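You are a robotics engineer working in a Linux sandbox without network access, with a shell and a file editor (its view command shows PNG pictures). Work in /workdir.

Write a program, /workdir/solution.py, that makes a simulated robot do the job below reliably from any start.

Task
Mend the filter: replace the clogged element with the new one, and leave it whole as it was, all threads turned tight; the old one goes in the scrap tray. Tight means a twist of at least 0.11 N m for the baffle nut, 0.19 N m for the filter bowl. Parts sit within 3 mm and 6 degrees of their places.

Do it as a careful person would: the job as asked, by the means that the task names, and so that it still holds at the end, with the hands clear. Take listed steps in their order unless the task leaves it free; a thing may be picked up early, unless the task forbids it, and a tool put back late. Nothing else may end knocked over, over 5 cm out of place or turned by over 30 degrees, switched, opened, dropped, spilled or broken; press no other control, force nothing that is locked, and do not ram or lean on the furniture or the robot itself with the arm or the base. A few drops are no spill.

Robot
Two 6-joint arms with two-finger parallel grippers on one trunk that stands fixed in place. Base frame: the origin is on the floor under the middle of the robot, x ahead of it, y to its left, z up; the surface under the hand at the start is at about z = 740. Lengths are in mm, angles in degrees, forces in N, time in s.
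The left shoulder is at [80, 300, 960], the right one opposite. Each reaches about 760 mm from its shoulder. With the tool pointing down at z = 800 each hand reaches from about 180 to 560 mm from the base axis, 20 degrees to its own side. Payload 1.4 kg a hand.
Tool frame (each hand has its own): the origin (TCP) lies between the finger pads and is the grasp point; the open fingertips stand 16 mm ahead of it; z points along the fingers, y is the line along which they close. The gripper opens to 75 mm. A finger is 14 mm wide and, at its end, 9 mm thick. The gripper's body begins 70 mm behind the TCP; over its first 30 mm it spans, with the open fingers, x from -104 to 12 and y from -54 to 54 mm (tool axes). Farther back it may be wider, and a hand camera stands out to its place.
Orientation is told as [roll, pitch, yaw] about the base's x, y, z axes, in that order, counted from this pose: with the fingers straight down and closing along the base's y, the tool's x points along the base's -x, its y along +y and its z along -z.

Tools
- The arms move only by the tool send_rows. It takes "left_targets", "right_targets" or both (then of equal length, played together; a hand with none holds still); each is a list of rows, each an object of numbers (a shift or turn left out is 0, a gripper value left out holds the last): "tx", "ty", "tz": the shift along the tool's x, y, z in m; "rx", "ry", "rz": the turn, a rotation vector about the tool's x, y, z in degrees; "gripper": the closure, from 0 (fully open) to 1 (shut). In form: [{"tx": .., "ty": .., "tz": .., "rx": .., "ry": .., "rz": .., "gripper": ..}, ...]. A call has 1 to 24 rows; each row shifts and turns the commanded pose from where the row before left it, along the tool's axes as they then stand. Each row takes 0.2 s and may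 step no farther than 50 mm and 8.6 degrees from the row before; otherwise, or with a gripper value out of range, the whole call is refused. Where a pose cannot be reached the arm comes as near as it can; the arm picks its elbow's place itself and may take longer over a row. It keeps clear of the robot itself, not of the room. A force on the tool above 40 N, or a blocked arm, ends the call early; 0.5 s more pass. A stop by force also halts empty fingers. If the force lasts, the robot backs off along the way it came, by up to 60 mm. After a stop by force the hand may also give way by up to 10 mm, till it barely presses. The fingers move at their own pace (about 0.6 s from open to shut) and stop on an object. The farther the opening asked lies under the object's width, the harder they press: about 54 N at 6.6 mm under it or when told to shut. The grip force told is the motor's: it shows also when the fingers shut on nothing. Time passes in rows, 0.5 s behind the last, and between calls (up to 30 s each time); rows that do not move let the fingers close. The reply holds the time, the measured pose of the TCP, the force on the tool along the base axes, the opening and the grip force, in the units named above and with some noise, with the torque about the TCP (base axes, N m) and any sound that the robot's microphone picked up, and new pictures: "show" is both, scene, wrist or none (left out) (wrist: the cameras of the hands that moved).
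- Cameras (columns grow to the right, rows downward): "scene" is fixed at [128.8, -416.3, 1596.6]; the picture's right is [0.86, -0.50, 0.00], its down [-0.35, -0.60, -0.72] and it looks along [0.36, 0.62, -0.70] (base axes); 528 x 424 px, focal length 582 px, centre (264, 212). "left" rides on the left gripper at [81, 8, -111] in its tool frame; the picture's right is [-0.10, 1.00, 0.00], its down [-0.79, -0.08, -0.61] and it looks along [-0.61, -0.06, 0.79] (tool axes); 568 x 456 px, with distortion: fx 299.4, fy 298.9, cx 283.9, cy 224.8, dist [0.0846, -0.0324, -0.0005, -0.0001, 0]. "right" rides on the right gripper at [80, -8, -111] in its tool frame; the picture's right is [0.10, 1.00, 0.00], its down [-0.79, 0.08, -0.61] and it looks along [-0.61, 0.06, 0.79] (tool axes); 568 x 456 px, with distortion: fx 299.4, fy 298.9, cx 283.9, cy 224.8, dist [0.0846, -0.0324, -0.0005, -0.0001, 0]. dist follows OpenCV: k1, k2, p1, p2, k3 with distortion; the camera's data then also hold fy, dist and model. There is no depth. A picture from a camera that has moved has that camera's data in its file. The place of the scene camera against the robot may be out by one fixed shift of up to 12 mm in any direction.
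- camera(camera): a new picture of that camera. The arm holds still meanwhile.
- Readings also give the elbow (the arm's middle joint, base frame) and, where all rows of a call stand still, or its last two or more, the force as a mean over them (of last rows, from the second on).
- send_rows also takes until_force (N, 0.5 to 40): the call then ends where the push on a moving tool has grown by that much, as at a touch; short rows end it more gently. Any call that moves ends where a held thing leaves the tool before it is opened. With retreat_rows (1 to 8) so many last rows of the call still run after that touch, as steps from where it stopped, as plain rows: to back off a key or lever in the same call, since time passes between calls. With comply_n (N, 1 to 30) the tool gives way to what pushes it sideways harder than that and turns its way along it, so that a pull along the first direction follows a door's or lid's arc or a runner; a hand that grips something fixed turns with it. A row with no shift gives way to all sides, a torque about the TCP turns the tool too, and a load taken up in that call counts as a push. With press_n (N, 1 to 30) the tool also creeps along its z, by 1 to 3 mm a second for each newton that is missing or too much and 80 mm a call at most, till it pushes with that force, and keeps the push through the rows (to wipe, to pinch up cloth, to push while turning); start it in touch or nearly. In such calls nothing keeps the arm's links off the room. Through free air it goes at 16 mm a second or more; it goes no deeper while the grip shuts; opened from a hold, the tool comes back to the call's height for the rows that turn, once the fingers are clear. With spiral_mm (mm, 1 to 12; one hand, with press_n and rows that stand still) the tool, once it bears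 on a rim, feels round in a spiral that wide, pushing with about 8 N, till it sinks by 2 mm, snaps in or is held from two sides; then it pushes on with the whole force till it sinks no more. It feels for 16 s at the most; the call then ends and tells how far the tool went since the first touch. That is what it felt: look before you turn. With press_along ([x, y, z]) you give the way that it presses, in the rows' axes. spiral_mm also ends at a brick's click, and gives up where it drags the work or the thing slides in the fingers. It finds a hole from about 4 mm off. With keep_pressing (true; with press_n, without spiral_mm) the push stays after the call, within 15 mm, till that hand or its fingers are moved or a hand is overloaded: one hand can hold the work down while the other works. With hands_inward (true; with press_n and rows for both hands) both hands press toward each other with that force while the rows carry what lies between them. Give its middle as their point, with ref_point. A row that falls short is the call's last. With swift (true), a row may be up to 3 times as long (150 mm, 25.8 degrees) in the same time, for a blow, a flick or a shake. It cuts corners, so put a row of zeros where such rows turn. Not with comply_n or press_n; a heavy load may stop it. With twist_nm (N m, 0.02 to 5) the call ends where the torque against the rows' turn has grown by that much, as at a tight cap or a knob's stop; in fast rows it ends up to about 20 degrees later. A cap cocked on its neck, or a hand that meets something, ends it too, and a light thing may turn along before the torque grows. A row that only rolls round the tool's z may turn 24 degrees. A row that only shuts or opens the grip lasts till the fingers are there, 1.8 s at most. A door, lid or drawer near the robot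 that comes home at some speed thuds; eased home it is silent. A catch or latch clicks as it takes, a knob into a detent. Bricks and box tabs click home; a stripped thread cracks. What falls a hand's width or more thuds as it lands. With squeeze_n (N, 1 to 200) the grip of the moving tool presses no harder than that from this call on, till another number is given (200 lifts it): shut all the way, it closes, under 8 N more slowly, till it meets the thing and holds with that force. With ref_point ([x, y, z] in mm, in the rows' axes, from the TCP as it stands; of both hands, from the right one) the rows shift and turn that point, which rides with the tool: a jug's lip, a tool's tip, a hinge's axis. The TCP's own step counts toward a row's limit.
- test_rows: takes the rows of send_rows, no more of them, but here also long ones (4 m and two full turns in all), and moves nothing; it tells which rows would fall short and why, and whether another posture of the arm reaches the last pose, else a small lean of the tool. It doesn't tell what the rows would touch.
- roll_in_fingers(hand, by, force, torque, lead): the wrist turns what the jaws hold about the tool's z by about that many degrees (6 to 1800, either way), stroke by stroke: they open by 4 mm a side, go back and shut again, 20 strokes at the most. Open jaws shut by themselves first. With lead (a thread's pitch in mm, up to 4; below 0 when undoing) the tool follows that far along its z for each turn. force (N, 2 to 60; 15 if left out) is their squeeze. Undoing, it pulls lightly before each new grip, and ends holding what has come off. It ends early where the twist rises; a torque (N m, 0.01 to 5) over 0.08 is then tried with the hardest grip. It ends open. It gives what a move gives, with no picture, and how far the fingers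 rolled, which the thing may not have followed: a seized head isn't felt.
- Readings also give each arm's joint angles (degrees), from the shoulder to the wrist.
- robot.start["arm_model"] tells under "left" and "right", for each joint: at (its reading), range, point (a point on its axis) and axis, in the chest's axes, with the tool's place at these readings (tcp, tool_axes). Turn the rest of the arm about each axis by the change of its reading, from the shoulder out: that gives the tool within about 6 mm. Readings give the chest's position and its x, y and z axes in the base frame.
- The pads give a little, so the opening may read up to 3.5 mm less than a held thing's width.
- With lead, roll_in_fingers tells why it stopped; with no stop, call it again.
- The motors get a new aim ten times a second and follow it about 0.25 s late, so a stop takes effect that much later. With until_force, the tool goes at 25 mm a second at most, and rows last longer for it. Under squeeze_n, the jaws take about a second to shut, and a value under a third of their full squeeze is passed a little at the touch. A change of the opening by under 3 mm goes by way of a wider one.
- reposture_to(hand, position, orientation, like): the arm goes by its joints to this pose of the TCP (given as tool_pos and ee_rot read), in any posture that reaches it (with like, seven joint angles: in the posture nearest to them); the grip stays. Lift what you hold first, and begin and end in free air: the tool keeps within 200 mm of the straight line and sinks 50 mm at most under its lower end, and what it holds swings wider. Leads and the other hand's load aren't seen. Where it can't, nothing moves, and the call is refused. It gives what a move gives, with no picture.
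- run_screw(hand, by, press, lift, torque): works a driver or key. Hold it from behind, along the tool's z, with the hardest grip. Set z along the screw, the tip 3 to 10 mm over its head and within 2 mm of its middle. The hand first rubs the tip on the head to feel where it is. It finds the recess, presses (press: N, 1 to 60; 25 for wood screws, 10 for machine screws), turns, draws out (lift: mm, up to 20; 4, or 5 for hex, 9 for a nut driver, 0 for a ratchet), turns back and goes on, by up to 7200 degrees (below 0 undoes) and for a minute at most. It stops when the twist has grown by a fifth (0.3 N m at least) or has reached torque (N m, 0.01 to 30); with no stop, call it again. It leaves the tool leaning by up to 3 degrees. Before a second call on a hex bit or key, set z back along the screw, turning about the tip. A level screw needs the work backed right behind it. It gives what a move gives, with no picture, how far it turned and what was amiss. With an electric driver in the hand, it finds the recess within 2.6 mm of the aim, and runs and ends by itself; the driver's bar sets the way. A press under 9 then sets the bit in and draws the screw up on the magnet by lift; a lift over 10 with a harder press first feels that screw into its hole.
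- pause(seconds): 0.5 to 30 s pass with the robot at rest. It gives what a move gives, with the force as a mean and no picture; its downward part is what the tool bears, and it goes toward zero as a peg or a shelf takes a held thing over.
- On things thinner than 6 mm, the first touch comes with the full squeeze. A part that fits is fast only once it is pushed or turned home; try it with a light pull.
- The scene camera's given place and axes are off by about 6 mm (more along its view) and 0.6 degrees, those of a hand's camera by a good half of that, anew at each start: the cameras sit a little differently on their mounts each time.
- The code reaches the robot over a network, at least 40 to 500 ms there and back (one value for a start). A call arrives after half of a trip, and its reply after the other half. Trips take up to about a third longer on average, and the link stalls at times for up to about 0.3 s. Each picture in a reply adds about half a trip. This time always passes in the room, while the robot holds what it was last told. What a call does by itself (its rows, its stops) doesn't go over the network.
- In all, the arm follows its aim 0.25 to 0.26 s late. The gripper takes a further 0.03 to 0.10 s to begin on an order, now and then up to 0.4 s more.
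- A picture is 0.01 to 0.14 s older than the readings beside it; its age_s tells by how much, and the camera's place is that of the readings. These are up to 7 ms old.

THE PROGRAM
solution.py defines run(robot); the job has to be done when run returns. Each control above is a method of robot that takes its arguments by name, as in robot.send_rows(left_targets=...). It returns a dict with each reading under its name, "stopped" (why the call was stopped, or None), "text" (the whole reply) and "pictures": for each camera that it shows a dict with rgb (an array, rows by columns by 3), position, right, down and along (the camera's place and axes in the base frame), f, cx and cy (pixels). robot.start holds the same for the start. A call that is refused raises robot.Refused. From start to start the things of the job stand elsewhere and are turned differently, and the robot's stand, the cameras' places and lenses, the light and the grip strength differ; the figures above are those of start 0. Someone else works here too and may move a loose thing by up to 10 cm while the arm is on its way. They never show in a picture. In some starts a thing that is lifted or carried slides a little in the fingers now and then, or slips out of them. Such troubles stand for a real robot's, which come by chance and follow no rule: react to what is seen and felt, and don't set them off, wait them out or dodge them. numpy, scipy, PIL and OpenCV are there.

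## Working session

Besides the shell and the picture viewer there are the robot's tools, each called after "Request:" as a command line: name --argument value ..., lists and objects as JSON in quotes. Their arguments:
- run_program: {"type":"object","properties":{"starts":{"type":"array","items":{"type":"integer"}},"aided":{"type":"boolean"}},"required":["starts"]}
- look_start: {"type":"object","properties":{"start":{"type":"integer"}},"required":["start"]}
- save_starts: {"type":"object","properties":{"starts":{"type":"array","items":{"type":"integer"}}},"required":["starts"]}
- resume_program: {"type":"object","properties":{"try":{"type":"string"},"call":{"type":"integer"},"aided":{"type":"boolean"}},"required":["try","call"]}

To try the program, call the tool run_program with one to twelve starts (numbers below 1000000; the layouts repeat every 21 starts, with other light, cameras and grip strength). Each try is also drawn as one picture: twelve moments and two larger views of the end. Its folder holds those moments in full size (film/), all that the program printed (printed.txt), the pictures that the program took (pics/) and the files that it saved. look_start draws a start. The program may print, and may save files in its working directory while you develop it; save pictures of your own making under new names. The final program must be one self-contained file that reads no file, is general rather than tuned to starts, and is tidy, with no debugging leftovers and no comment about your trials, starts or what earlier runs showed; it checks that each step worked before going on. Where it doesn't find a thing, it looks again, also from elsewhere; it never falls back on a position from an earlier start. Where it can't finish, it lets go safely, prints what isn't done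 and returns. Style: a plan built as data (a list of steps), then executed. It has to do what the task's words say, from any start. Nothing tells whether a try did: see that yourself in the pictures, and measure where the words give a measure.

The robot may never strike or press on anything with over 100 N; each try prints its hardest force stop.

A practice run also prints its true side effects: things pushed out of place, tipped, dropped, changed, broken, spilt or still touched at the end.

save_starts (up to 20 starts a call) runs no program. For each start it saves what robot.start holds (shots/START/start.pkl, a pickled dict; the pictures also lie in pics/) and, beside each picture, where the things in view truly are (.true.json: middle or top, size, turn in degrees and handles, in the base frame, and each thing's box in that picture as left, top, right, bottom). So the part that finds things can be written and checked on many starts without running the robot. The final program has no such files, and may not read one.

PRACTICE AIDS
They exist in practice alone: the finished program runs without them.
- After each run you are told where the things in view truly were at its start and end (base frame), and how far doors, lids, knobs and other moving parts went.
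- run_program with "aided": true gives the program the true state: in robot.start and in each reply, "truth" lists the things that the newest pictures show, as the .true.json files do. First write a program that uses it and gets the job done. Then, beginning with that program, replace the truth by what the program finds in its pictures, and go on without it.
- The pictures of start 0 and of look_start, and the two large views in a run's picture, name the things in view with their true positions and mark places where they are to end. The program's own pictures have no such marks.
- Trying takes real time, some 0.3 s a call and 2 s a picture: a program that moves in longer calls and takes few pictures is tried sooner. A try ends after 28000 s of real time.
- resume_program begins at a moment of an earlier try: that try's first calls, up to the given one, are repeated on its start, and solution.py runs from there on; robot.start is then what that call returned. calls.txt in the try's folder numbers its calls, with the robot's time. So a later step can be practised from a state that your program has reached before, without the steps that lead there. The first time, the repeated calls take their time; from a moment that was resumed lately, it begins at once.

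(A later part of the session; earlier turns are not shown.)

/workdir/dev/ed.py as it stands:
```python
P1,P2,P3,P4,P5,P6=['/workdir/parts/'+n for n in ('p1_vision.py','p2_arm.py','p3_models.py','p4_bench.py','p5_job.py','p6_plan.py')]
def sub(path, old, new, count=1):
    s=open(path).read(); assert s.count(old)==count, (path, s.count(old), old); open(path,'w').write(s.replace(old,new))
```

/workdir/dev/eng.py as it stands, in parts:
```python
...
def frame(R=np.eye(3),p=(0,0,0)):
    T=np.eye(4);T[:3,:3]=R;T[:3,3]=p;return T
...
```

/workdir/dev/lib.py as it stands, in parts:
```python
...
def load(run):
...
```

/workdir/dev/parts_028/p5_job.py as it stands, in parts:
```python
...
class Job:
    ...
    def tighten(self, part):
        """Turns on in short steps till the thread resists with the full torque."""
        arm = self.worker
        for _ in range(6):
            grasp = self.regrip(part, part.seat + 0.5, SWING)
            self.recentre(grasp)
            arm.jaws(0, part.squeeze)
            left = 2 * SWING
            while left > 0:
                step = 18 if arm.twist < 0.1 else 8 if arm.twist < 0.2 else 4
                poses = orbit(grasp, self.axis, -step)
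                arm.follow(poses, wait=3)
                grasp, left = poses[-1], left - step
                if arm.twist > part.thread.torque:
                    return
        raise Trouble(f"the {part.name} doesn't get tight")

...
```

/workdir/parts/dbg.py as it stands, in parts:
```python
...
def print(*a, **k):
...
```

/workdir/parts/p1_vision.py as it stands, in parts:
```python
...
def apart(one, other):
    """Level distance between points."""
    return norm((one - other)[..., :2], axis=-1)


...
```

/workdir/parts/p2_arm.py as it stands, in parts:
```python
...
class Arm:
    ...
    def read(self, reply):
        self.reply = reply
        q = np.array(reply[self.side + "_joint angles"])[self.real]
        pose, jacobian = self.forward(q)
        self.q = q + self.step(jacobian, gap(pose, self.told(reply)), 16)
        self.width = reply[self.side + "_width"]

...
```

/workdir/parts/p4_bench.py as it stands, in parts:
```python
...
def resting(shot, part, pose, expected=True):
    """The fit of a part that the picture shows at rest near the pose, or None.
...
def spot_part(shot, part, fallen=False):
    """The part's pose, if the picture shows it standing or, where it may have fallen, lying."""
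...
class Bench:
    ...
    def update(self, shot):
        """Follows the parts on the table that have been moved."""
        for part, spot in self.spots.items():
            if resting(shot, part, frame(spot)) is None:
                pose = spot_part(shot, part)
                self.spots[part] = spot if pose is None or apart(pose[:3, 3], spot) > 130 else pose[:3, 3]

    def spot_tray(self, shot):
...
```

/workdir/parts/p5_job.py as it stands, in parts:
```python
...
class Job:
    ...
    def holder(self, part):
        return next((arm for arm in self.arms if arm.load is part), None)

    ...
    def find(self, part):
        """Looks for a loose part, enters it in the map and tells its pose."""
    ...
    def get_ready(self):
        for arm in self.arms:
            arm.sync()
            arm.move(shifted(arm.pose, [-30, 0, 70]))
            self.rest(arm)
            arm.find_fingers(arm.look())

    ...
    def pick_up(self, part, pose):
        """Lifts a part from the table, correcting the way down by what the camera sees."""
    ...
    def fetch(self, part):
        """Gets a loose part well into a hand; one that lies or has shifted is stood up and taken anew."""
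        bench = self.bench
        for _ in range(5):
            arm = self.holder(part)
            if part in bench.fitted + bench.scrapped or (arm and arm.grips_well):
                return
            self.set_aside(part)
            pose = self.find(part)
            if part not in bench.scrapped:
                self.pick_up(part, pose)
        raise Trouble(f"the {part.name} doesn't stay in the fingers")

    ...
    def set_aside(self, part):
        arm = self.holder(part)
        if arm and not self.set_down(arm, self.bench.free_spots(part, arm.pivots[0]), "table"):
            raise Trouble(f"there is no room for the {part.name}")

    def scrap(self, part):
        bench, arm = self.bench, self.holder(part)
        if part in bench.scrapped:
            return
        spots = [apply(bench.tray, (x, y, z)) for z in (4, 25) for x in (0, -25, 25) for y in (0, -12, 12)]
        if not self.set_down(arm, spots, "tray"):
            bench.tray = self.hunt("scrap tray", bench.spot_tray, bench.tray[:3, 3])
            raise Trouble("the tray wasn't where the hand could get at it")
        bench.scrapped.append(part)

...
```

```bash
cd /workdir && cat > dev/t.py <<'EE'
import glob,re
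for f in sorted(glob.glob('/workdir/runs/03[14]*/debug.txt')):
    T=open(f).read()
    out=[]
    for step,name in (('5','baffle nut'),('6','filter bowl')):
        a=T.rfind(f' {step}_put_on t');b=T.find(f' {step}_run_down t',a);c=T.find(f' {step}_leave_seated',b)
        if min(a,b,c)<0: continue
        y=re.findall(name+r' \[[^\]]*\] y(\S+)',T[a:b]);z=re.findall(name+r' \[[^\]]*\] y(\S+) t(\d+) (\[.*?\])',T[c:])
        out.append(f"{name}: entry {y[-1] if y else None} end {z[0] if z else None}")
    print(f.split('/')[-2],*out)
EE
python3 dev/t.py
```

```text
031_start22 baffle nut: entry -164.0 end ('179.0', '0', '[836.0, 849.0]') filter bowl: entry -111.0 end ('-112.0', '0', '[798.0, 890.0]')
031_start23 baffle nut: entry -105.0 end ('-118.0', '0', '[836.0, 849.0]') filter bowl: entry -64.0 end ('-63.0', '0', '[798.0, 890.0]')
031_start24
031_start27 baffle nut: entry -142.0 end ('-161.0', '0', '[836.0, 849.0]') filter bowl: entry -114.0 end ('-114.0', '0', '[798.0, 890.0]')
031_start28 baffle nut: entry -109.0 end ('-126.0', '0', '[836.0, 849.0]') filter bowl: entry -64.0 end ('-63.0', '0', '[798.0, 890.0]')
031_start29
031_start30 baffle nut: entry -117.0 end ('-135.0', '0', '[836.0, 849.0]') filter bowl: entry -107.0 end ('-108.0', '0', '[798.0, 890.0]')
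031_start31 baffle nut: entry -112.0 end ('-129.0', '0', '[836.0, 849.0]') filter bowl: entry -115.0 end ('-115.0', '0', '[798.0, 890.0]')
031_start32 baffle nut: entry -144.0 end ('-161.0', '0', '[836.0, 849.0]') filter bowl: entry -111.0 end ('-112.0', '0', '[798.0, 890.0]')
031_start33 baffle nut: entry -145.0 end ('-160.0', '0', '[836.0, 849.0]') filter bowl: entry -112.0 end ('-111.0', '0', '[798.0, 890.0]')
031_start34 baffle nut: entry -108.0 end ('-123.0', '0', '[836.0, 849.0]') filter bowl: entry -50.0 end ('-51.0', '0', '[798.0, 890.0]')
031_start35 baffle nut: entry -113.0 end ('-125.0', '0', '[836.0, 849.0]') filter bowl: entry -61.0 end ('-61.0', '0', '[798.0, 890.0]')
034_start24 baffle nut: entry -140.0 end ('-156.0', '0', '[836.0, 849.0]') filter bowl: entry -121.0 end ('-121.0', '0', '[798.0, 890.0]')
034_start29 baffle nut: entry 176.0 end ('157.0', '0', '[836.0, 849.0]') filter bowl: entry -109.0 end ('-109.0', '0', '[798.0, 890.0]')
034_start36 baffle nut: entry -154.0 end ('-169.0', '0', '[836.0, 849.0]') filter bowl: entry -111.0 end ('-111.0', '0', '[798.0, 890.0]')
034_start37 baffle nut: entry -155.0 end ('-170.0', '0', '[836.0, 849.0]') filter bowl: entry -110.0 end ('-110.0', '0', '[798.0, 890.0]')
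034_start38 baffle nut: entry -118.0 end ('-134.0', '0', '[836.0, 849.0]') filter bowl: entry -73.0 end ('-73.0', '0', '[798.0, 890.0]')
034_start39 baffle nut: entry -140.0 end ('-155.0', '0', '[836.0, 849.0]') filter bowl: entry -109.0 end ('-109.0', '0', '[798.0, 890.0]')
034_start40 baffle nut: entry -110.0 end ('-131.0', '0', '[836.0, 849.0]') filter bowl: entry -111.0 end ('-111.0', '0', '[798.0, 890.0]')
034_start41 baffle nut: entry -108.0 end ('-124.0', '0', '[836.0, 849.0]') filter bowl: entry -63.0 end ('-64.0', '0', '[798.0, 890.0]')
034_start42 baffle nut: entry -119.0 end ('-135.0', '0', '[836.0, 849.0]') filter bowl: entry -62.0 end ('-62.0', '0', '[798.0, 890.0]')
034_start45 baffle nut: entry -149.0 end ('-166.0', '0', '[836.0, 849.0]') filter bowl: entry -112.0 end ('-112.0', '0', '[798.0, 890.0]')
034_start46 baffle nut: entry -106.0 end ('-155.0', '0', '[836.0, 849.0]') filter bowl: entry -59.0 end ('-58.0', '0', '[798.0, 890.0]')
034_start53 baffle nut: entry -147.0 end ('-164.0', '0', '[836.0, 849.0]') filter bowl: entry -111.0 end ('-111.0', '0', '[798.0, 890.0]')
```

```bash
cd /workdir && python3 dev/final.py && cp solution.py dev/final_036.py && cp -r parts dev/parts_036
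```

```text
unused: []
undefined: []
long lines: [] total 1618
```

Request:
run_program --starts '[105,106,107,108,109,110,111,112,113,114,115,116]'

```text
start 105: the program ran to its end; ended at 1177 s after 420 calls; force stops 0; side effects: none; picture: runs/036_start105/film.png
truly, at the start (base frame, mm): element middle [517.0, 20.0, 756.0], turned -23.0 degrees; baffle nut middle [498.0, 120.0, 842.0], turned -90.0 degrees; filter bowl middle [498.0, 120.0, 844.0], turned -90.0 degrees; clogged element middle [498.0, 120.0, 820.0], turned -90.0 degrees; scrap tray top [528.0, 320.0, 744.0], turned -90.0 degrees; scrap tray middle [528.0, 320.0, 757.0], turned -90.0 degrees; feed cylinder middle [498.0, -533.0, 754.0], turned -90.0 degrees; leaflet middle [718.0, 111.0, 873.0], turned -91.0 degrees; light sensor middle [652.0, -555.0, 761.0], turned -90.0 degrees; pusher middle [588.0, -597.0, 752.0], turned -90.0 degrees
truly, at the end (base frame, mm): element middle [499.0, 120.0, 820.0], turned 22.0 degrees; baffle nut middle [498.0, 120.0, 842.0], turned -125.0 degrees; filter bowl middle [498.0, 120.0, 844.0], turned -60.0 degrees; clogged element middle [529.0, 323.0, 760.0], turned -111.0 degrees; scrap tray top [528.0, 320.0, 744.0], turned -90.0 degrees; scrap tray middle [528.0, 320.0, 757.0], turned -90.0 degrees; feed cylinder middle [498.0, -533.0, 754.0], turned -90.0 degrees
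The filter is mended.

start 106: the program ran to its end; ended at 1021 s after 417 calls; force stops 0; side effects: none; picture: runs/036_start106/film.png
truly, at the start (base frame, mm): element middle [461.0, 63.0, 756.0], turned -168.0 degrees; baffle nut middle [437.0, -55.0, 842.0], turned -135.0 degrees; filter bowl middle [437.0, -55.0, 844.0], turned -135.0 degrees; clogged element middle [437.0, -55.0, 820.0], turned -135.0 degrees; scrap tray top [600.0, 65.0, 744.0], turned -135.0 degrees; leaflet middle [625.0, -158.0, 873.0], turned -133.0 degrees; scrap tray middle [600.0, 65.0, 757.0], turned -135.0 degrees
truly, at the end (base frame, mm): element middle [437.0, -55.0, 820.0], turned -167.0 degrees; baffle nut middle [437.0, -55.0, 842.0], turned -155.0 degrees; filter bowl middle [437.0, -55.0, 844.0], turned -115.0 degrees; clogged element middle [603.0, 60.0, 760.0], turned -101.0 degrees; scrap tray top [600.0, 65.0, 744.0], turned -135.0 degrees
Trouble at 'screw the baffle nut on': the baffle nut has been moved.
The filter is mended.

start 107: the program ran to its end; ended at 1005 s after 405 calls; force stops 0; side effects: none; picture: runs/036_start107/film.png
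truly, at the start (base frame, mm): element middle [556.0, -30.0, 756.0], turned -156.0 degrees; baffle nut middle [498.0, 120.0, 842.0], turned -90.0 degrees; filter bowl middle [498.0, 120.0, 844.0], turned -90.0 degrees; clogged element middle [498.0, 120.0, 820.0], turned -90.0 degrees; scrap tray top [528.0, 320.0, 744.0], turned -90.0 degrees; scrap tray middle [528.0, 320.0, 757.0], turned -90.0 degrees; feed cylinder middle [498.0, -533.0, 754.0], turned -90.0 degrees; light sensor middle [652.0, -555.0, 761.0], turned -90.0 degrees; pusher middle [588.0, -597.0, 752.0], turned -90.0 degrees
truly, at the end (base frame, mm): element middle [498.0, 120.0, 820.0], turned -125.0 degrees; baffle nut middle [498.0, 120.0, 842.0], turned -136.0 degrees; filter bowl middle [498.0, 120.0, 844.0], turned -64.0 degrees; clogged element middle [531.0, 320.0, 760.0], turned -112.0 degrees; scrap tray top [528.0, 320.0, 744.0], turned -90.0 degrees; scrap tray middle [528.0, 320.0, 757.0], turned -90.0 degrees; feed cylinder middle [498.0, -533.0, 754.0], turned -90.0 degrees
The filter is mended.

start 108: the program ran to its end; ended at 1058 s after 404 calls; force stops 0; side effects: none; picture: runs/036_start108/film.png
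truly, at the start (base frame, mm): element middle [283.0, -1.0, 756.0], turned -79.0 degrees; baffle nut middle [437.0, -55.0, 842.0], turned -135.0 degrees; filter bowl middle [437.0, -55.0, 844.0], turned -135.0 degrees; scrap tray top [600.0, 65.0, 744.0], turned -135.0 degrees; leaflet middle [600.0, -344.0, 873.0], turned -143.0 degrees; scrap tray middle [600.0, 65.0, 757.0], turned -135.0 degrees
truly, at the end (base frame, mm): element middle [437.0, -55.0, 820.0], turned -52.0 degrees; baffle nut middle [437.0, -55.0, 842.0], turned -171.0 degrees; filter bowl middle [437.0, -55.0, 844.0], turned -112.0 degrees; clogged element middle [604.0, 69.0, 760.0], turned -160.0 degrees; scrap tray top [600.0, 65.0, 744.0], turned -135.0 degrees; leaflet middle [600.0, -344.0, 873.0], turned -143.0 degrees
The filter is mended.

start 109: the program ran to its end; ended at 975 s after 397 calls; force stops 0; side effects: none; picture: runs/036_start109/film.png
truly, at the start (base frame, mm): element middle [571.0, 8.0, 756.0], turned 30.0 degrees; baffle nut middle [498.0, 120.0, 842.0], turned -90.0 degrees; filter bowl middle [498.0, 120.0, 844.0], turned -90.0 degrees; clogged element middle [498.0, 120.0, 820.0], turned -90.0 degrees; scrap tray top [528.0, 320.0, 744.0], turned -90.0 degrees; scrap tray middle [528.0, 320.0, 757.0], turned -90.0 degrees; feed cylinder middle [498.0, -533.0, 754.0], turned -90.0 degrees; light sensor middle [652.0, -555.0, 761.0], turned -90.0 degrees; pusher middle [588.0, -597.0, 752.0], turned -90.0 degrees
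truly, at the end (base frame, mm): element middle [498.0, 120.0, 820.0], turned 44.0 degrees; baffle nut middle [498.0, 120.0, 842.0], turned -126.0 degrees; filter bowl middle [498.0, 120.0, 844.0], turned -55.0 degrees; clogged element middle [529.0, 322.0, 760.0], turned -110.0 degrees; scrap tray top [528.0, 320.0, 744.0], turned -90.0 degrees; scrap tray middle [528.0, 320.0, 757.0], turned -90.0 degrees; feed cylinder middle [498.0, -533.0, 754.0], turned -90.0 degrees
The filter is mended.

start 110: the program ran to its end; ended at 1405 s after 508 calls; force stops 0; side effects: none; picture: runs/036_start110/film.png
truly, at the start (base frame, mm): element middle [533.0, -249.0, 756.0], turned -97.0 degrees; baffle nut middle [498.0, 20.0, 842.0], turned -90.0 degrees; filter bowl middle [498.0, 20.0, 844.0], turned -90.0 degrees; clogged element middle [498.0, 20.0, 820.0], turned -90.0 degrees; scrap tray top [528.0, 220.0, 744.0], turned -90.0 degrees; scrap tray middle [528.0, 220.0, 757.0], turned -90.0 degrees; feed cylinder middle [498.0, -633.0, 754.0], turned -90.0 degrees; light sensor middle [652.0, -590.0, 761.0], turned -90.0 degrees
truly, at the end (base frame, mm): element middle [498.0, 20.0, 820.0], turned -93.0 degrees; baffle nut middle [498.0, 20.0, 842.0], turned -180.0 degrees; filter bowl middle [498.0, 20.0, 844.0], turned -57.0 degrees; clogged element middle [524.0, 225.0, 760.0], turned -88.0 degrees; scrap tray top [529.0, 220.0, 744.0], turned -90.0 degrees; scrap tray middle [529.0, 220.0, 757.0], turned -90.0 degrees
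Trouble at 'screw the baffle nut on': the baffle nut has been moved.
Trouble at 'screw the baffle nut on': the fingers missed the baffle nut.
Trouble at 'screw the bowl on': the bowl doesn't stand where it was put.
Trouble at 'screw the bowl on': the bowl has shifted in the fingers.
The filter is mended.

start 111: the program ran to its end; ended at 1000 s after 414 calls; force stops 0; side effects: none; picture: runs/036_start111/film.png
truly, at the start (base frame, mm): element middle [401.0, -158.0, 756.0], turned 10.0 degrees; baffle nut middle [437.0, -55.0, 842.0], turned -135.0 degrees; filter bowl middle [437.0, -55.0, 844.0], turned -135.0 degrees; scrap tray top [600.0, 65.0, 744.0], turned -135.0 degrees; leaflet middle [566.0, -350.0, 873.0], turned -134.0 degrees; scrap tray middle [600.0, 65.0, 757.0], turned -135.0 degrees; light sensor middle [115.0, -595.0, 761.0], turned -135.0 degrees
truly, at the end (base frame, mm): element middle [437.0, -56.0, 820.0], turned 66.0 degrees; baffle nut middle [437.0, -55.0, 842.0], turned -158.0 degrees; filter bowl middle [437.0, -55.0, 844.0], turned -114.0 degrees; clogged element middle [599.0, 61.0, 760.0], turned -160.0 degrees; scrap tray top [600.0, 65.0, 744.0], turned -135.0 degrees; leaflet middle [566.0, -350.0, 873.0], turned -134.0 degrees; light sensor middle [115.0, -595.0, 761.0], turned -135.0 degrees; feed cylinder middle [-24.0, -517.0, 754.0], turned -135.0 degrees; light sensor middle [69.0, -641.0, 761.0], turned -135.0 degrees
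Trouble at 'fit the new element': the new element has been moved.
The filter is mended.

start 112: the program ran to its end; ended at 1126 s after 469 calls; force stops 0; side effects: none; picture: runs/036_start112/film.png
truly, at the start (base frame, mm): element middle [448.0, -176.0, 756.0], turned -10.0 degrees; baffle nut middle [498.0, 70.0, 842.0], turned -90.0 degrees; filter bowl middle [498.0, 70.0, 844.0], turned -90.0 degrees; clogged element middle [498.0, 70.0, 820.0], turned -90.0 degrees; scrap tray top [528.0, 270.0, 744.0], turned -90.0 degrees; scrap tray middle [528.0, 270.0, 757.0], turned -90.0 degrees; feed cylinder middle [498.0, -583.0, 754.0], turned -90.0 degrees; light sensor middle [652.0, -605.0, 761.0], turned -90.0 degrees; pusher middle [588.0, -647.0, 752.0], turned -90.0 degrees
truly, at the end (base frame, mm): element middle [497.0, 70.0, 820.0], turned 122.0 degrees; baffle nut middle [498.0, 70.0, 842.0], turned -110.0 degrees; filter bowl middle [498.0, 70.0, 844.0], turned -63.0 degrees; clogged element middle [530.0, 264.0, 760.0], turned -22.0 degrees; scrap tray top [528.0, 270.0, 744.0], turned -90.0 degrees; scrap tray middle [528.0, 270.0, 757.0], turned -90.0 degrees; feed cylinder middle [498.0, -583.0, 754.0], turned -90.0 degrees
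Trouble at 'fit the new element': the right arm stopped: stopped in row 9 (right hand): the held thing left the tool; the commanded pose is now the measured one.
The filter is mended.

start 113: the program ran to its end; ended at 1098 s after 405 calls; force stops 0; side effects: none; picture: runs/036_start113/film.png
truly, at the start (base frame, mm): element middle [356.0, 65.0, 756.0], turned 172.0 degrees; baffle nut middle [437.0, -55.0, 842.0], turned -135.0 degrees; filter bowl middle [437.0, -55.0, 844.0], turned -135.0 degrees; scrap tray top [600.0, 65.0, 744.0], turned -135.0 degrees; scrap tray middle [600.0, 65.0, 757.0], turned -135.0 degrees; leaflet middle [728.0, -203.0, 873.0], turned -123.0 degrees
truly, at the end (base frame, mm): element middle [437.0, -55.0, 820.0], turned -177.0 degrees; baffle nut middle [437.0, -55.0, 842.0], turned 162.0 degrees; filter bowl middle [437.0, -55.0, 844.0], turned -112.0 degrees; clogged element middle [606.0, 57.0, 760.0], turned -85.0 degrees; scrap tray top [600.0, 65.0, 744.0], turned -135.0 degrees
The filter is mended.

start 114: the program ran to its end; ended at 1004 s after 415 calls; force stops 0; side effects: none; picture: runs/036_start114/film.png
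truly, at the start (base frame, mm): element middle [369.0, -175.0, 756.0], turned -159.0 degrees; baffle nut middle [437.0, -55.0, 842.0], turned -135.0 degrees; filter bowl middle [437.0, -55.0, 844.0], turned -135.0 degrees; clogged element middle [437.0, -55.0, 820.0], turned -135.0 degrees; scrap tray top [600.0, 65.0, 744.0], turned -135.0 degrees; scrap tray middle [600.0, 65.0, 757.0], turned -135.0 degrees; leaflet middle [714.0, -178.0, 873.0], turned -129.0 degrees
truly, at the end (base frame, mm): element middle [437.0, -56.0, 820.0], turned -145.0 degrees; baffle nut middle [437.0, -55.0, 842.0], turned -144.0 degrees; filter bowl middle [437.0, -55.0, 844.0], turned -117.0 degrees; clogged element middle [604.0, 71.0, 760.0], turned -144.0 degrees; scrap tray top [600.0, 65.0, 744.0], turned -135.0 degrees
Trouble at 'screw the baffle nut on': the baffle nut has been moved.
The filter is mended.

start 115: the program ran to its end; ended at 1061 s after 423 calls; force stops 0; side effects: none; picture: runs/036_start115/film.png
truly, at the start (base frame, mm): element middle [509.0, -205.0, 756.0], turned 103.0 degrees; baffle nut middle [437.0, -55.0, 842.0], turned -135.0 degrees; filter bowl middle [437.0, -55.0, 844.0], turned -135.0 degrees; clogged element middle [437.0, -55.0, 820.0], turned -135.0 degrees; scrap tray top [600.0, 65.0, 744.0], turned -135.0 degrees; leaflet middle [646.0, -319.0, 873.0], turned -129.0 degrees; scrap tray middle [600.0, 65.0, 757.0], turned -135.0 degrees
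truly, at the end (base frame, mm): element middle [437.0, -55.0, 820.0], turned 99.0 degrees; baffle nut middle [437.0, -55.0, 842.0], turned -163.0 degrees; filter bowl middle [437.0, -55.0, 844.0], turned -110.0 degrees; clogged element middle [604.0, 69.0, 760.0], turned -158.0 degrees; scrap tray top [600.0, 65.0, 744.0], turned -135.0 degrees
The filter is mended.

start 116: the program ran to its end; ended at 1068 s after 401 calls; force stops 0; side effects: none; picture: runs/036_start116/film.png
truly, at the start (base frame, mm): element middle [319.0, -92.0, 756.0], turned -153.0 degrees; baffle nut middle [437.0, -55.0, 842.0], turned -135.0 degrees; filter bowl middle [437.0, -55.0, 844.0], turned -135.0 degrees; clogged element middle [437.0, -55.0, 820.0], turned -135.0 degrees; scrap tray top [600.0, 65.0, 744.0], turned -135.0 degrees; scrap tray middle [600.0, 65.0, 757.0], turned -135.0 degrees; leaflet middle [639.0, -252.0, 873.0], turned -155.0 degrees
truly, at the end (base frame, mm): element middle [437.0, -56.0, 820.0], turned -80.0 degrees; baffle nut middle [437.0, -55.0, 842.0], turned -153.0 degrees; filter bowl middle [437.0, -55.0, 844.0], turned -109.0 degrees; clogged element middle [605.0, 66.0, 760.0], turned -144.0 degrees; scrap tray top [600.0, 65.0, 744.0], turned -135.0 degrees
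The filter is mended.
```

View /workdir/runs/036_start110/film.png

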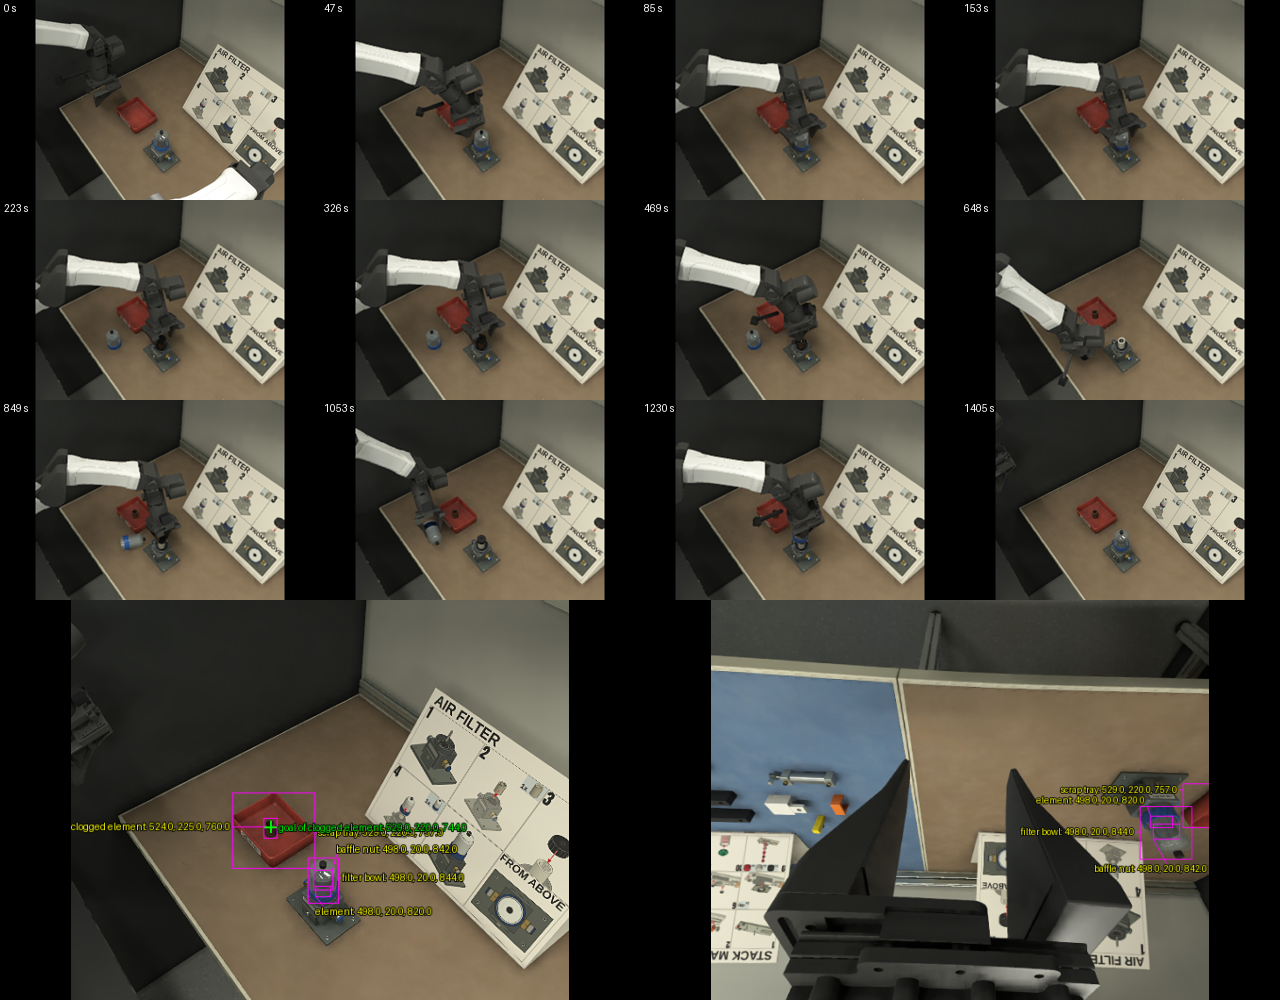

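```bash
cd /workdir; ls runs/036_start110 runs/036_start110/pics | head -30; ls runs/036_start110/pics | wc -l; sed -n '255,420p' runs/036_start110/calls.txt | cut -c1-110 | awk 'NR%1==0' | head -30
```

```text
runs/036_start110:
calls.txt
film
film.png
pics
printed.txt
solution.py

runs/036_start110/pics:
000_left.json
000_left.png
000_right.json
000_right.png
000_scene.json
000_scene.png
005_left.json
005_left.png
010_right.json
010_right.png
012_left.json
012_left.png
015_left.json
015_left.png
017_left.json
017_left.png
021_right.json
021_right.png
027_left.json
027_left.png
029_left.json
254
255 696.6 s send_rows
256 697.0 s camera
257 701.6 s send_rows
258 702.8 s reposture_to
259 703.2 s camera
260 705.8 s send_rows
261 707.8 s send_rows
262 708.2 s camera
263 710.2 s send_rows
264 710.6 s camera
265 711.4 s camera
266 713.6 s send_rows
267 714.1 s camera
268 718.2 s send_rows
269 719.9 s send_rows
270 721.6 s send_rows
271 723.0 s send_rows
272 728.6 s send_rows
273 729.8 s reposture_to
274 730.2 s camera
275 732.0 s send_rows
276 739.8 s send_rows
277 745.4 s send_rows
278 752.9 s send_rows
279 758.6 s send_rows
280 766.2 s send_rows
281 771.8 s send_rows
282 779.2 s send_rows
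283 784.9 s send_rows
284 786.1 s reposture_to
```

```bash
cd /workdir && sed -n '212,256p' runs/036_start110/calls.txt | tr '\n' ';'; cat > dev/pp.py <<'EE'
import sys,glob,cv2,numpy as np,json
run,a,b=sys.argv[1],int(sys.argv[2]),int(sys.argv[3]);n=int(sys.argv[4]) if len(sys.argv)>4 else 4
ims=[]
for f in sorted(glob.glob(f'/workdir/runs/{run}/pics/*.png')):
    k=int(f.split('/')[-1].split('_')[0])
    if a<=k<=b and 'scene' not in f:
        im=cv2.imread(f);im=(255*(im/255)**.7).astype(np.uint8);im=cv2.resize(im,None,fx=.62,fy=.62,interpolation=cv2.INTER_AREA)
        cv2.putText(im,f.split('/')[-1][:-4]+' '+str(np.round(json.load(open(f[:-3]+'json'))['position'])),(3,14),0,.45,(0,255,255),1);ims.append(im)
ims+=[np.zeros_like(ims[0])]*(-len(ims)%n)
cv2.imwrite('/workdir/dev/z.png',np.vstack([np.hstack(ims[i:i+n]) for i in range(0,len(ims),n)]))
EE
python3 dev/pp.py 036_start110 214 256
```

```text
212 597.8 s send_rows;213 598.2 s camera;214 602.4 s send_rows;215 602.8 s camera;216 610.0 s send_rows;217 610.5 s test_rows;218 615.2 s send_rows;219 616.4 s reposture_to;220 616.9 s camera;221 620.5 s send_rows;222 621.0 s camera;223 623.3 s pause;224 624.5 s reposture_to;225 626.2 s send_rows;226 629.9 s send_rows;227 630.3 s camera;228 635.0 s test_rows;229 640.0 s send_rows;230 641.2 s reposture_to;231 641.6 s camera;232 645.4 s send_rows;233 645.8 s camera;234 648.2 s send_rows;235 648.7 s camera;236 653.2 s send_rows;237 655.1 s pause;238 656.3 s reposture_to;239 658.3 s send_rows;240 664.0 s send_rows;241 664.4 s camera;242 668.2 s send_rows;243 668.7 s camera;244 672.8 s send_rows;245 673.2 s camera;246 678.0 s test_rows;247 682.7 s send_rows;248 683.8 s reposture_to;249 684.2 s camera;250 687.8 s send_rows;251 688.2 s camera;252 690.7 s send_rows;253 691.1 s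 camera;254 694.6 s send_rows;255 696.6 s send_rows;256 697.0 s camera;
```

View /workdir/dev/z.png

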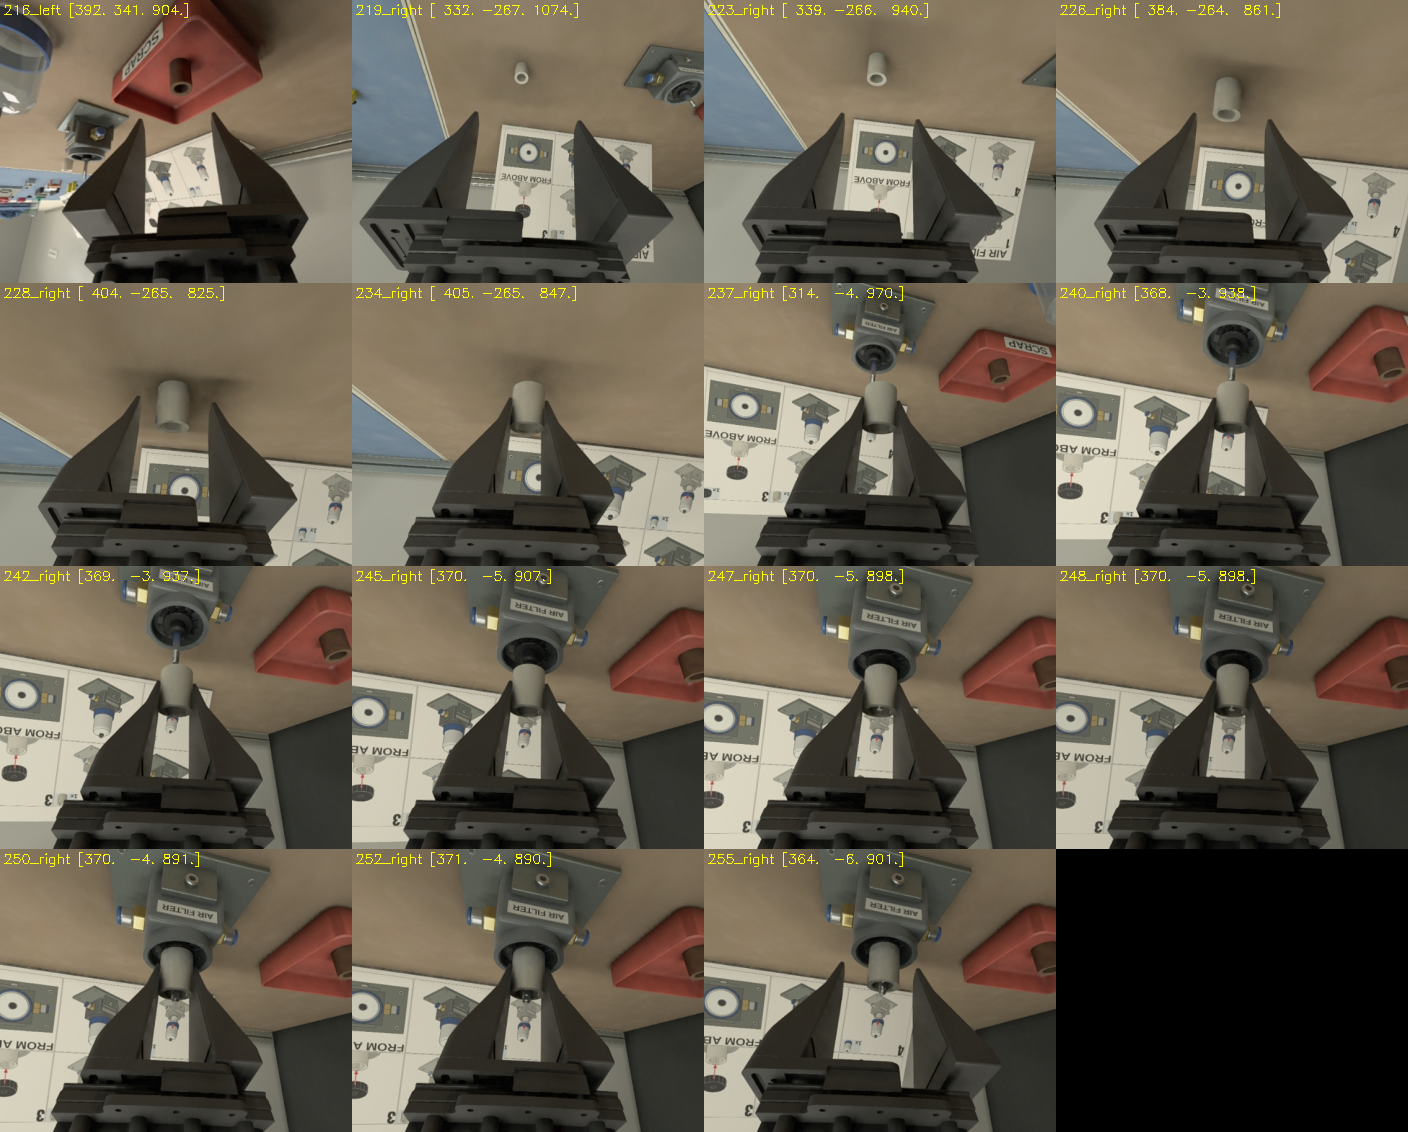

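```bash
cd /workdir && python3 dev/pp.py 036_start110 256 312
```

```text
(no output)
```

View /workdir/dev/z.png

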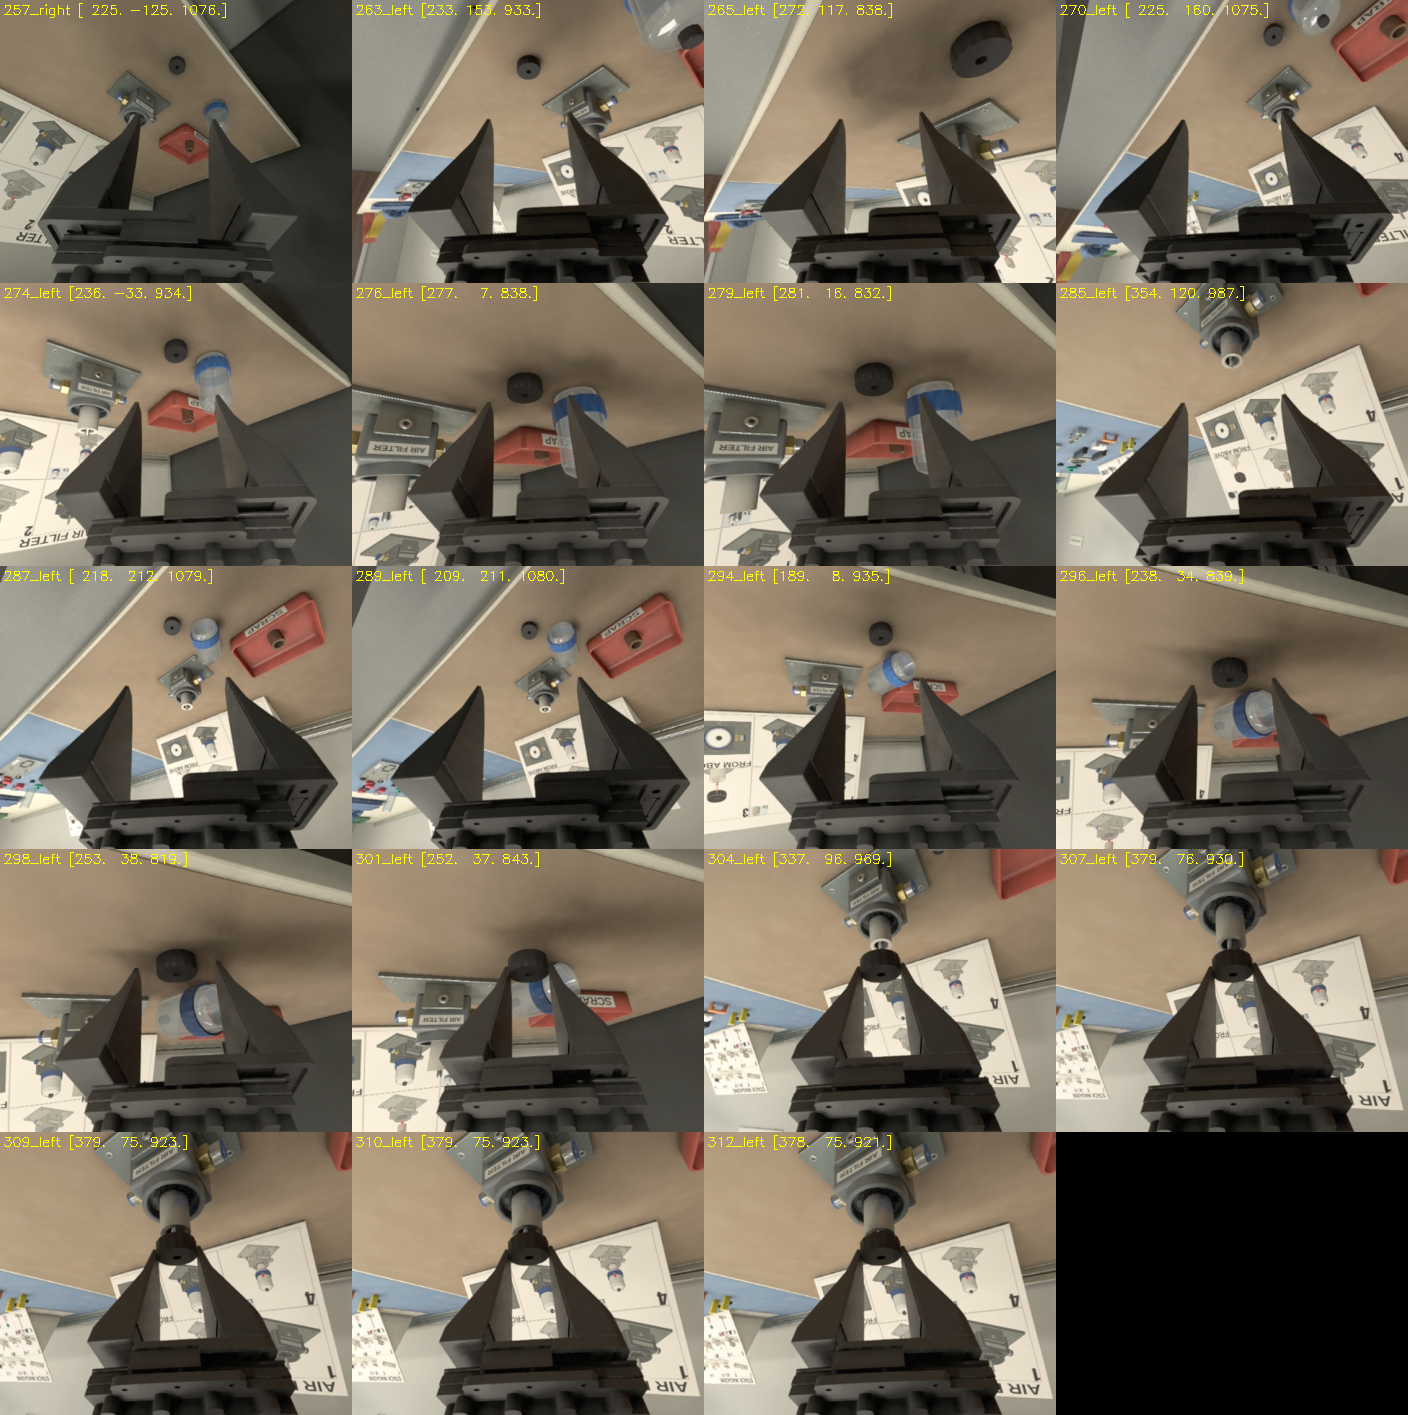

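```bash
cd /workdir && cat > dev/t.py <<'EE'
exec(open('dev/ed.py').read())
sub(P4,'''            if resting(shot, part, frame(spot)) is None:
                pose = spot_part(shot, part)
                self.spots[part] = spot if pose is None or apart(pose[:3, 3], spot) > 130 else pose[:3, 3]
''','''            fit = resting(shot, part, frame(spot))
            pose = spot_part(shot, part) if fit is None else fit.pose if fit.share > 0.8 else None
            if pose is not None and apart(pose[:3, 3], spot) < 130:
                self.spots[part] = pose[:3, 3]

    def crowder(self, part):
        """A tall part that stands so close to this one that a hand coming down would brush it, or None."""
        return next((other for other, spot in self.spots.items()
                     if other.height > 2.6 * part.height and apart(spot, self.spots[part]) < 60 + 0.4 * other.height),
                    None)
''')
sub(P5,'''            self.set_aside(part)
            pose = self.find(part)
            if part not in bench.scrapped:
                self.pick_up(part, pose)
''','''            self.empty_hands()
            pose = self.find(part)
            if part not in bench.scrapped:
                other = bench.crowder(part)
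                self.pick_up(other or part, self.find(other) if other else pose)
''')
sub(P5,'''        for _ in range(5):
            arm = self.holder(part)''','''        for _ in range(6):
            arm = self.holder(part)''')
sub(P5,'''    def scrap(self, part):''','''    def empty_hands(self):
        for arm in self.arms:
            if arm.load:
                self.set_aside(arm.load)

    def scrap(self, part):''')
sub(P5,'''        for arm in self.arms:
            if arm.load:
                self.set_aside(arm.load)
        if self.active:''','''        self.empty_hands()
        if self.active:''')
sub(P5,'''one that lies or has shifted is stood up and taken anew."""''','''one that lies or has shifted is stood up and taken anew.

        What crowds it is put elsewhere first.
        """''')
sub(P4,'''        return next((other for other, spot in self.spots.items()
                     if other.height > 2.6 * part.height and apart(spot, self.spots[part]) < 60 + 0.4 * other.height),
                    None)
''','''        tall = (other for other in self.spots if other.height > part.height + 40)
        return next((other for other in tall if apart(self.spots[other], self.spots[part]) < 92), None)
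''')
EE
python3 dev/t.py; cat dev/drop.py; python3 dev/pp.py 036_start110 430 500 5; sed -n '330,400p' runs/036_start110/calls.txt | tr '\n' ';'
```

```text
RNG = np.random.default_rng()
DROPPED = set()


def dropper(key, kind):
    def drop(job, part):
        if key in DROPPED:
            return
        DROPPED.add(key)
        arm = job.holder(part)
        spots = job.bench.free_spots(part, arm.pivots[0])[:10]
        for _ in range(60):
            spot = spots[RNG.integers(len(spots))]
            tilt, z = {0: (RNG.choice([10, 50]), 140), 1: (-22, 45 + part.hold), 2: (72, 125)}[kind]
            pose = tool_at(spot + z * UP, arm.radial(spot) + RNG.uniform(-70, 70), tilt)
            if arm.reaches([hover(pose, 60), pose]) and job.bench.clearance(job.bench.heights(part), [hover(pose, 60), pose], 60) > 10 and arm.keeps_clear([hover(pose, 60), pose]):
                job.travel(arm, pose)
                arm.load = None
                arm.jaws(75)
                arm.jaws(0)
                arm.load = part
                print(f"The drop {key} at {spot} tilt {tilt}")
                raise Trouble("dropped on purpose")
    return drop


def report(job, part):
    arm = job.holder(part)
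    print(f"The {part.name} is back in the hand: {None if arm is None else (inv(arm.grip)[:3, 3], round(tilt_of(inv(arm.grip))))}")


def drops(part, kinds):
    return [Step(f"drop {part.name} {i}", (Job.fetch, dropper((part.name, i), k), report), (part,)) for i, k in enumerate(kinds)]


def aside(part):
    return [Step("aside", (Job.set_aside,), (part,))]


def off(part):
    return [Step("off " + part.name, (Job.take_off,), (part,))]


def run(robot):
    import zlib
    mode = zlib.crc32(np.asarray(robot.start["pictures"]["scene"]["rgb"]).tobytes()) % 6
    mode = MODES[mode]
    plans = dict(e=drops(ELEMENT, (1, 2, 0, 1)) + aside(ELEMENT),
                 b=off(BOWL) + drops(BOWL, (1, 2, 0, 2)) + aside(BOWL),
                 n=off(BOWL) + aside(BOWL) + off(NUT) + drops(NUT, (0, 1)) + aside(NUT) + off(CLOGGED) + drops(CLOGGED, (1, 0)) + PLAN[3:4])
    PLAN[:] = PLAN[:1] + plans[mode]
    print("The mode is", mode)
    try:
        real_run(Spy(robot))
    finally:
        dump()


MODES = "ebnben"
330 976.2 s send_rows;331 978.0 s send_rows;332 979.8 s send_rows;333 981.7 s send_rows;334 983.6 s send_rows;335 984.0 s camera;336 988.9 s send_rows;337 989.3 s camera;338 996.8 s test_rows;339 1000.2 s send_rows;340 1001.3 s reposture_to;341 1001.7 s camera;342 1004.3 s send_rows;343 1004.8 s camera;344 1009.4 s send_rows;345 1009.8 s camera;346 1011.5 s send_rows;347 1014.3 s send_rows;348 1016.3 s send_rows;349 1016.7 s camera;350 1039.9 s test_rows;351 1045.2 s send_rows;352 1045.6 s camera;353 1052.3 s send_rows;354 1052.7 s camera;355 1059.2 s send_rows;356 1061.4 s send_rows;357 1063.2 s send_rows;358 1066.0 s send_rows;359 1066.5 s camera;360 1068.7 s pause;361 1069.9 s reposture_to;362 1071.4 s send_rows;363 1076.1 s send_rows;364 1076.5 s camera;365 1084.4 s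 test_rows;366 1089.2 s send_rows;367 1090.4 s reposture_to;368 1090.9 s camera;369 1093.4 s send_rows;370 1093.8 s camera;371 1097.9 s send_rows;372 1098.3 s camera;373 1100.0 s send_rows;374 1101.3 s send_rows;375 1102.7 s send_rows;376 1105.4 s send_rows;377 1107.4 s send_rows;378 1107.9 s camera;379 1109.0 s test_rows;380 1114.4 s send_rows;381 1114.8 s camera;382 1117.4 s send_rows;383 1117.8 s camera;384 1120.5 s send_rows;385 1122.5 s send_rows;386 1124.4 s send_rows;387 1127.2 s send_rows;388 1127.6 s camera;389 1131.7 s send_rows;390 1132.1 s camera;391 1135.9 s test_rows;392 1138.9 s send_rows;393 1140.0 s reposture_to;394 1140.5 s camera;395 1143.2 s send_rows;396 1143.6 s camera;397 1147.6 s send_rows;398 1148.1 s camera;399 1149.7 s send_rows;400 1151.1 s send_rows;
```

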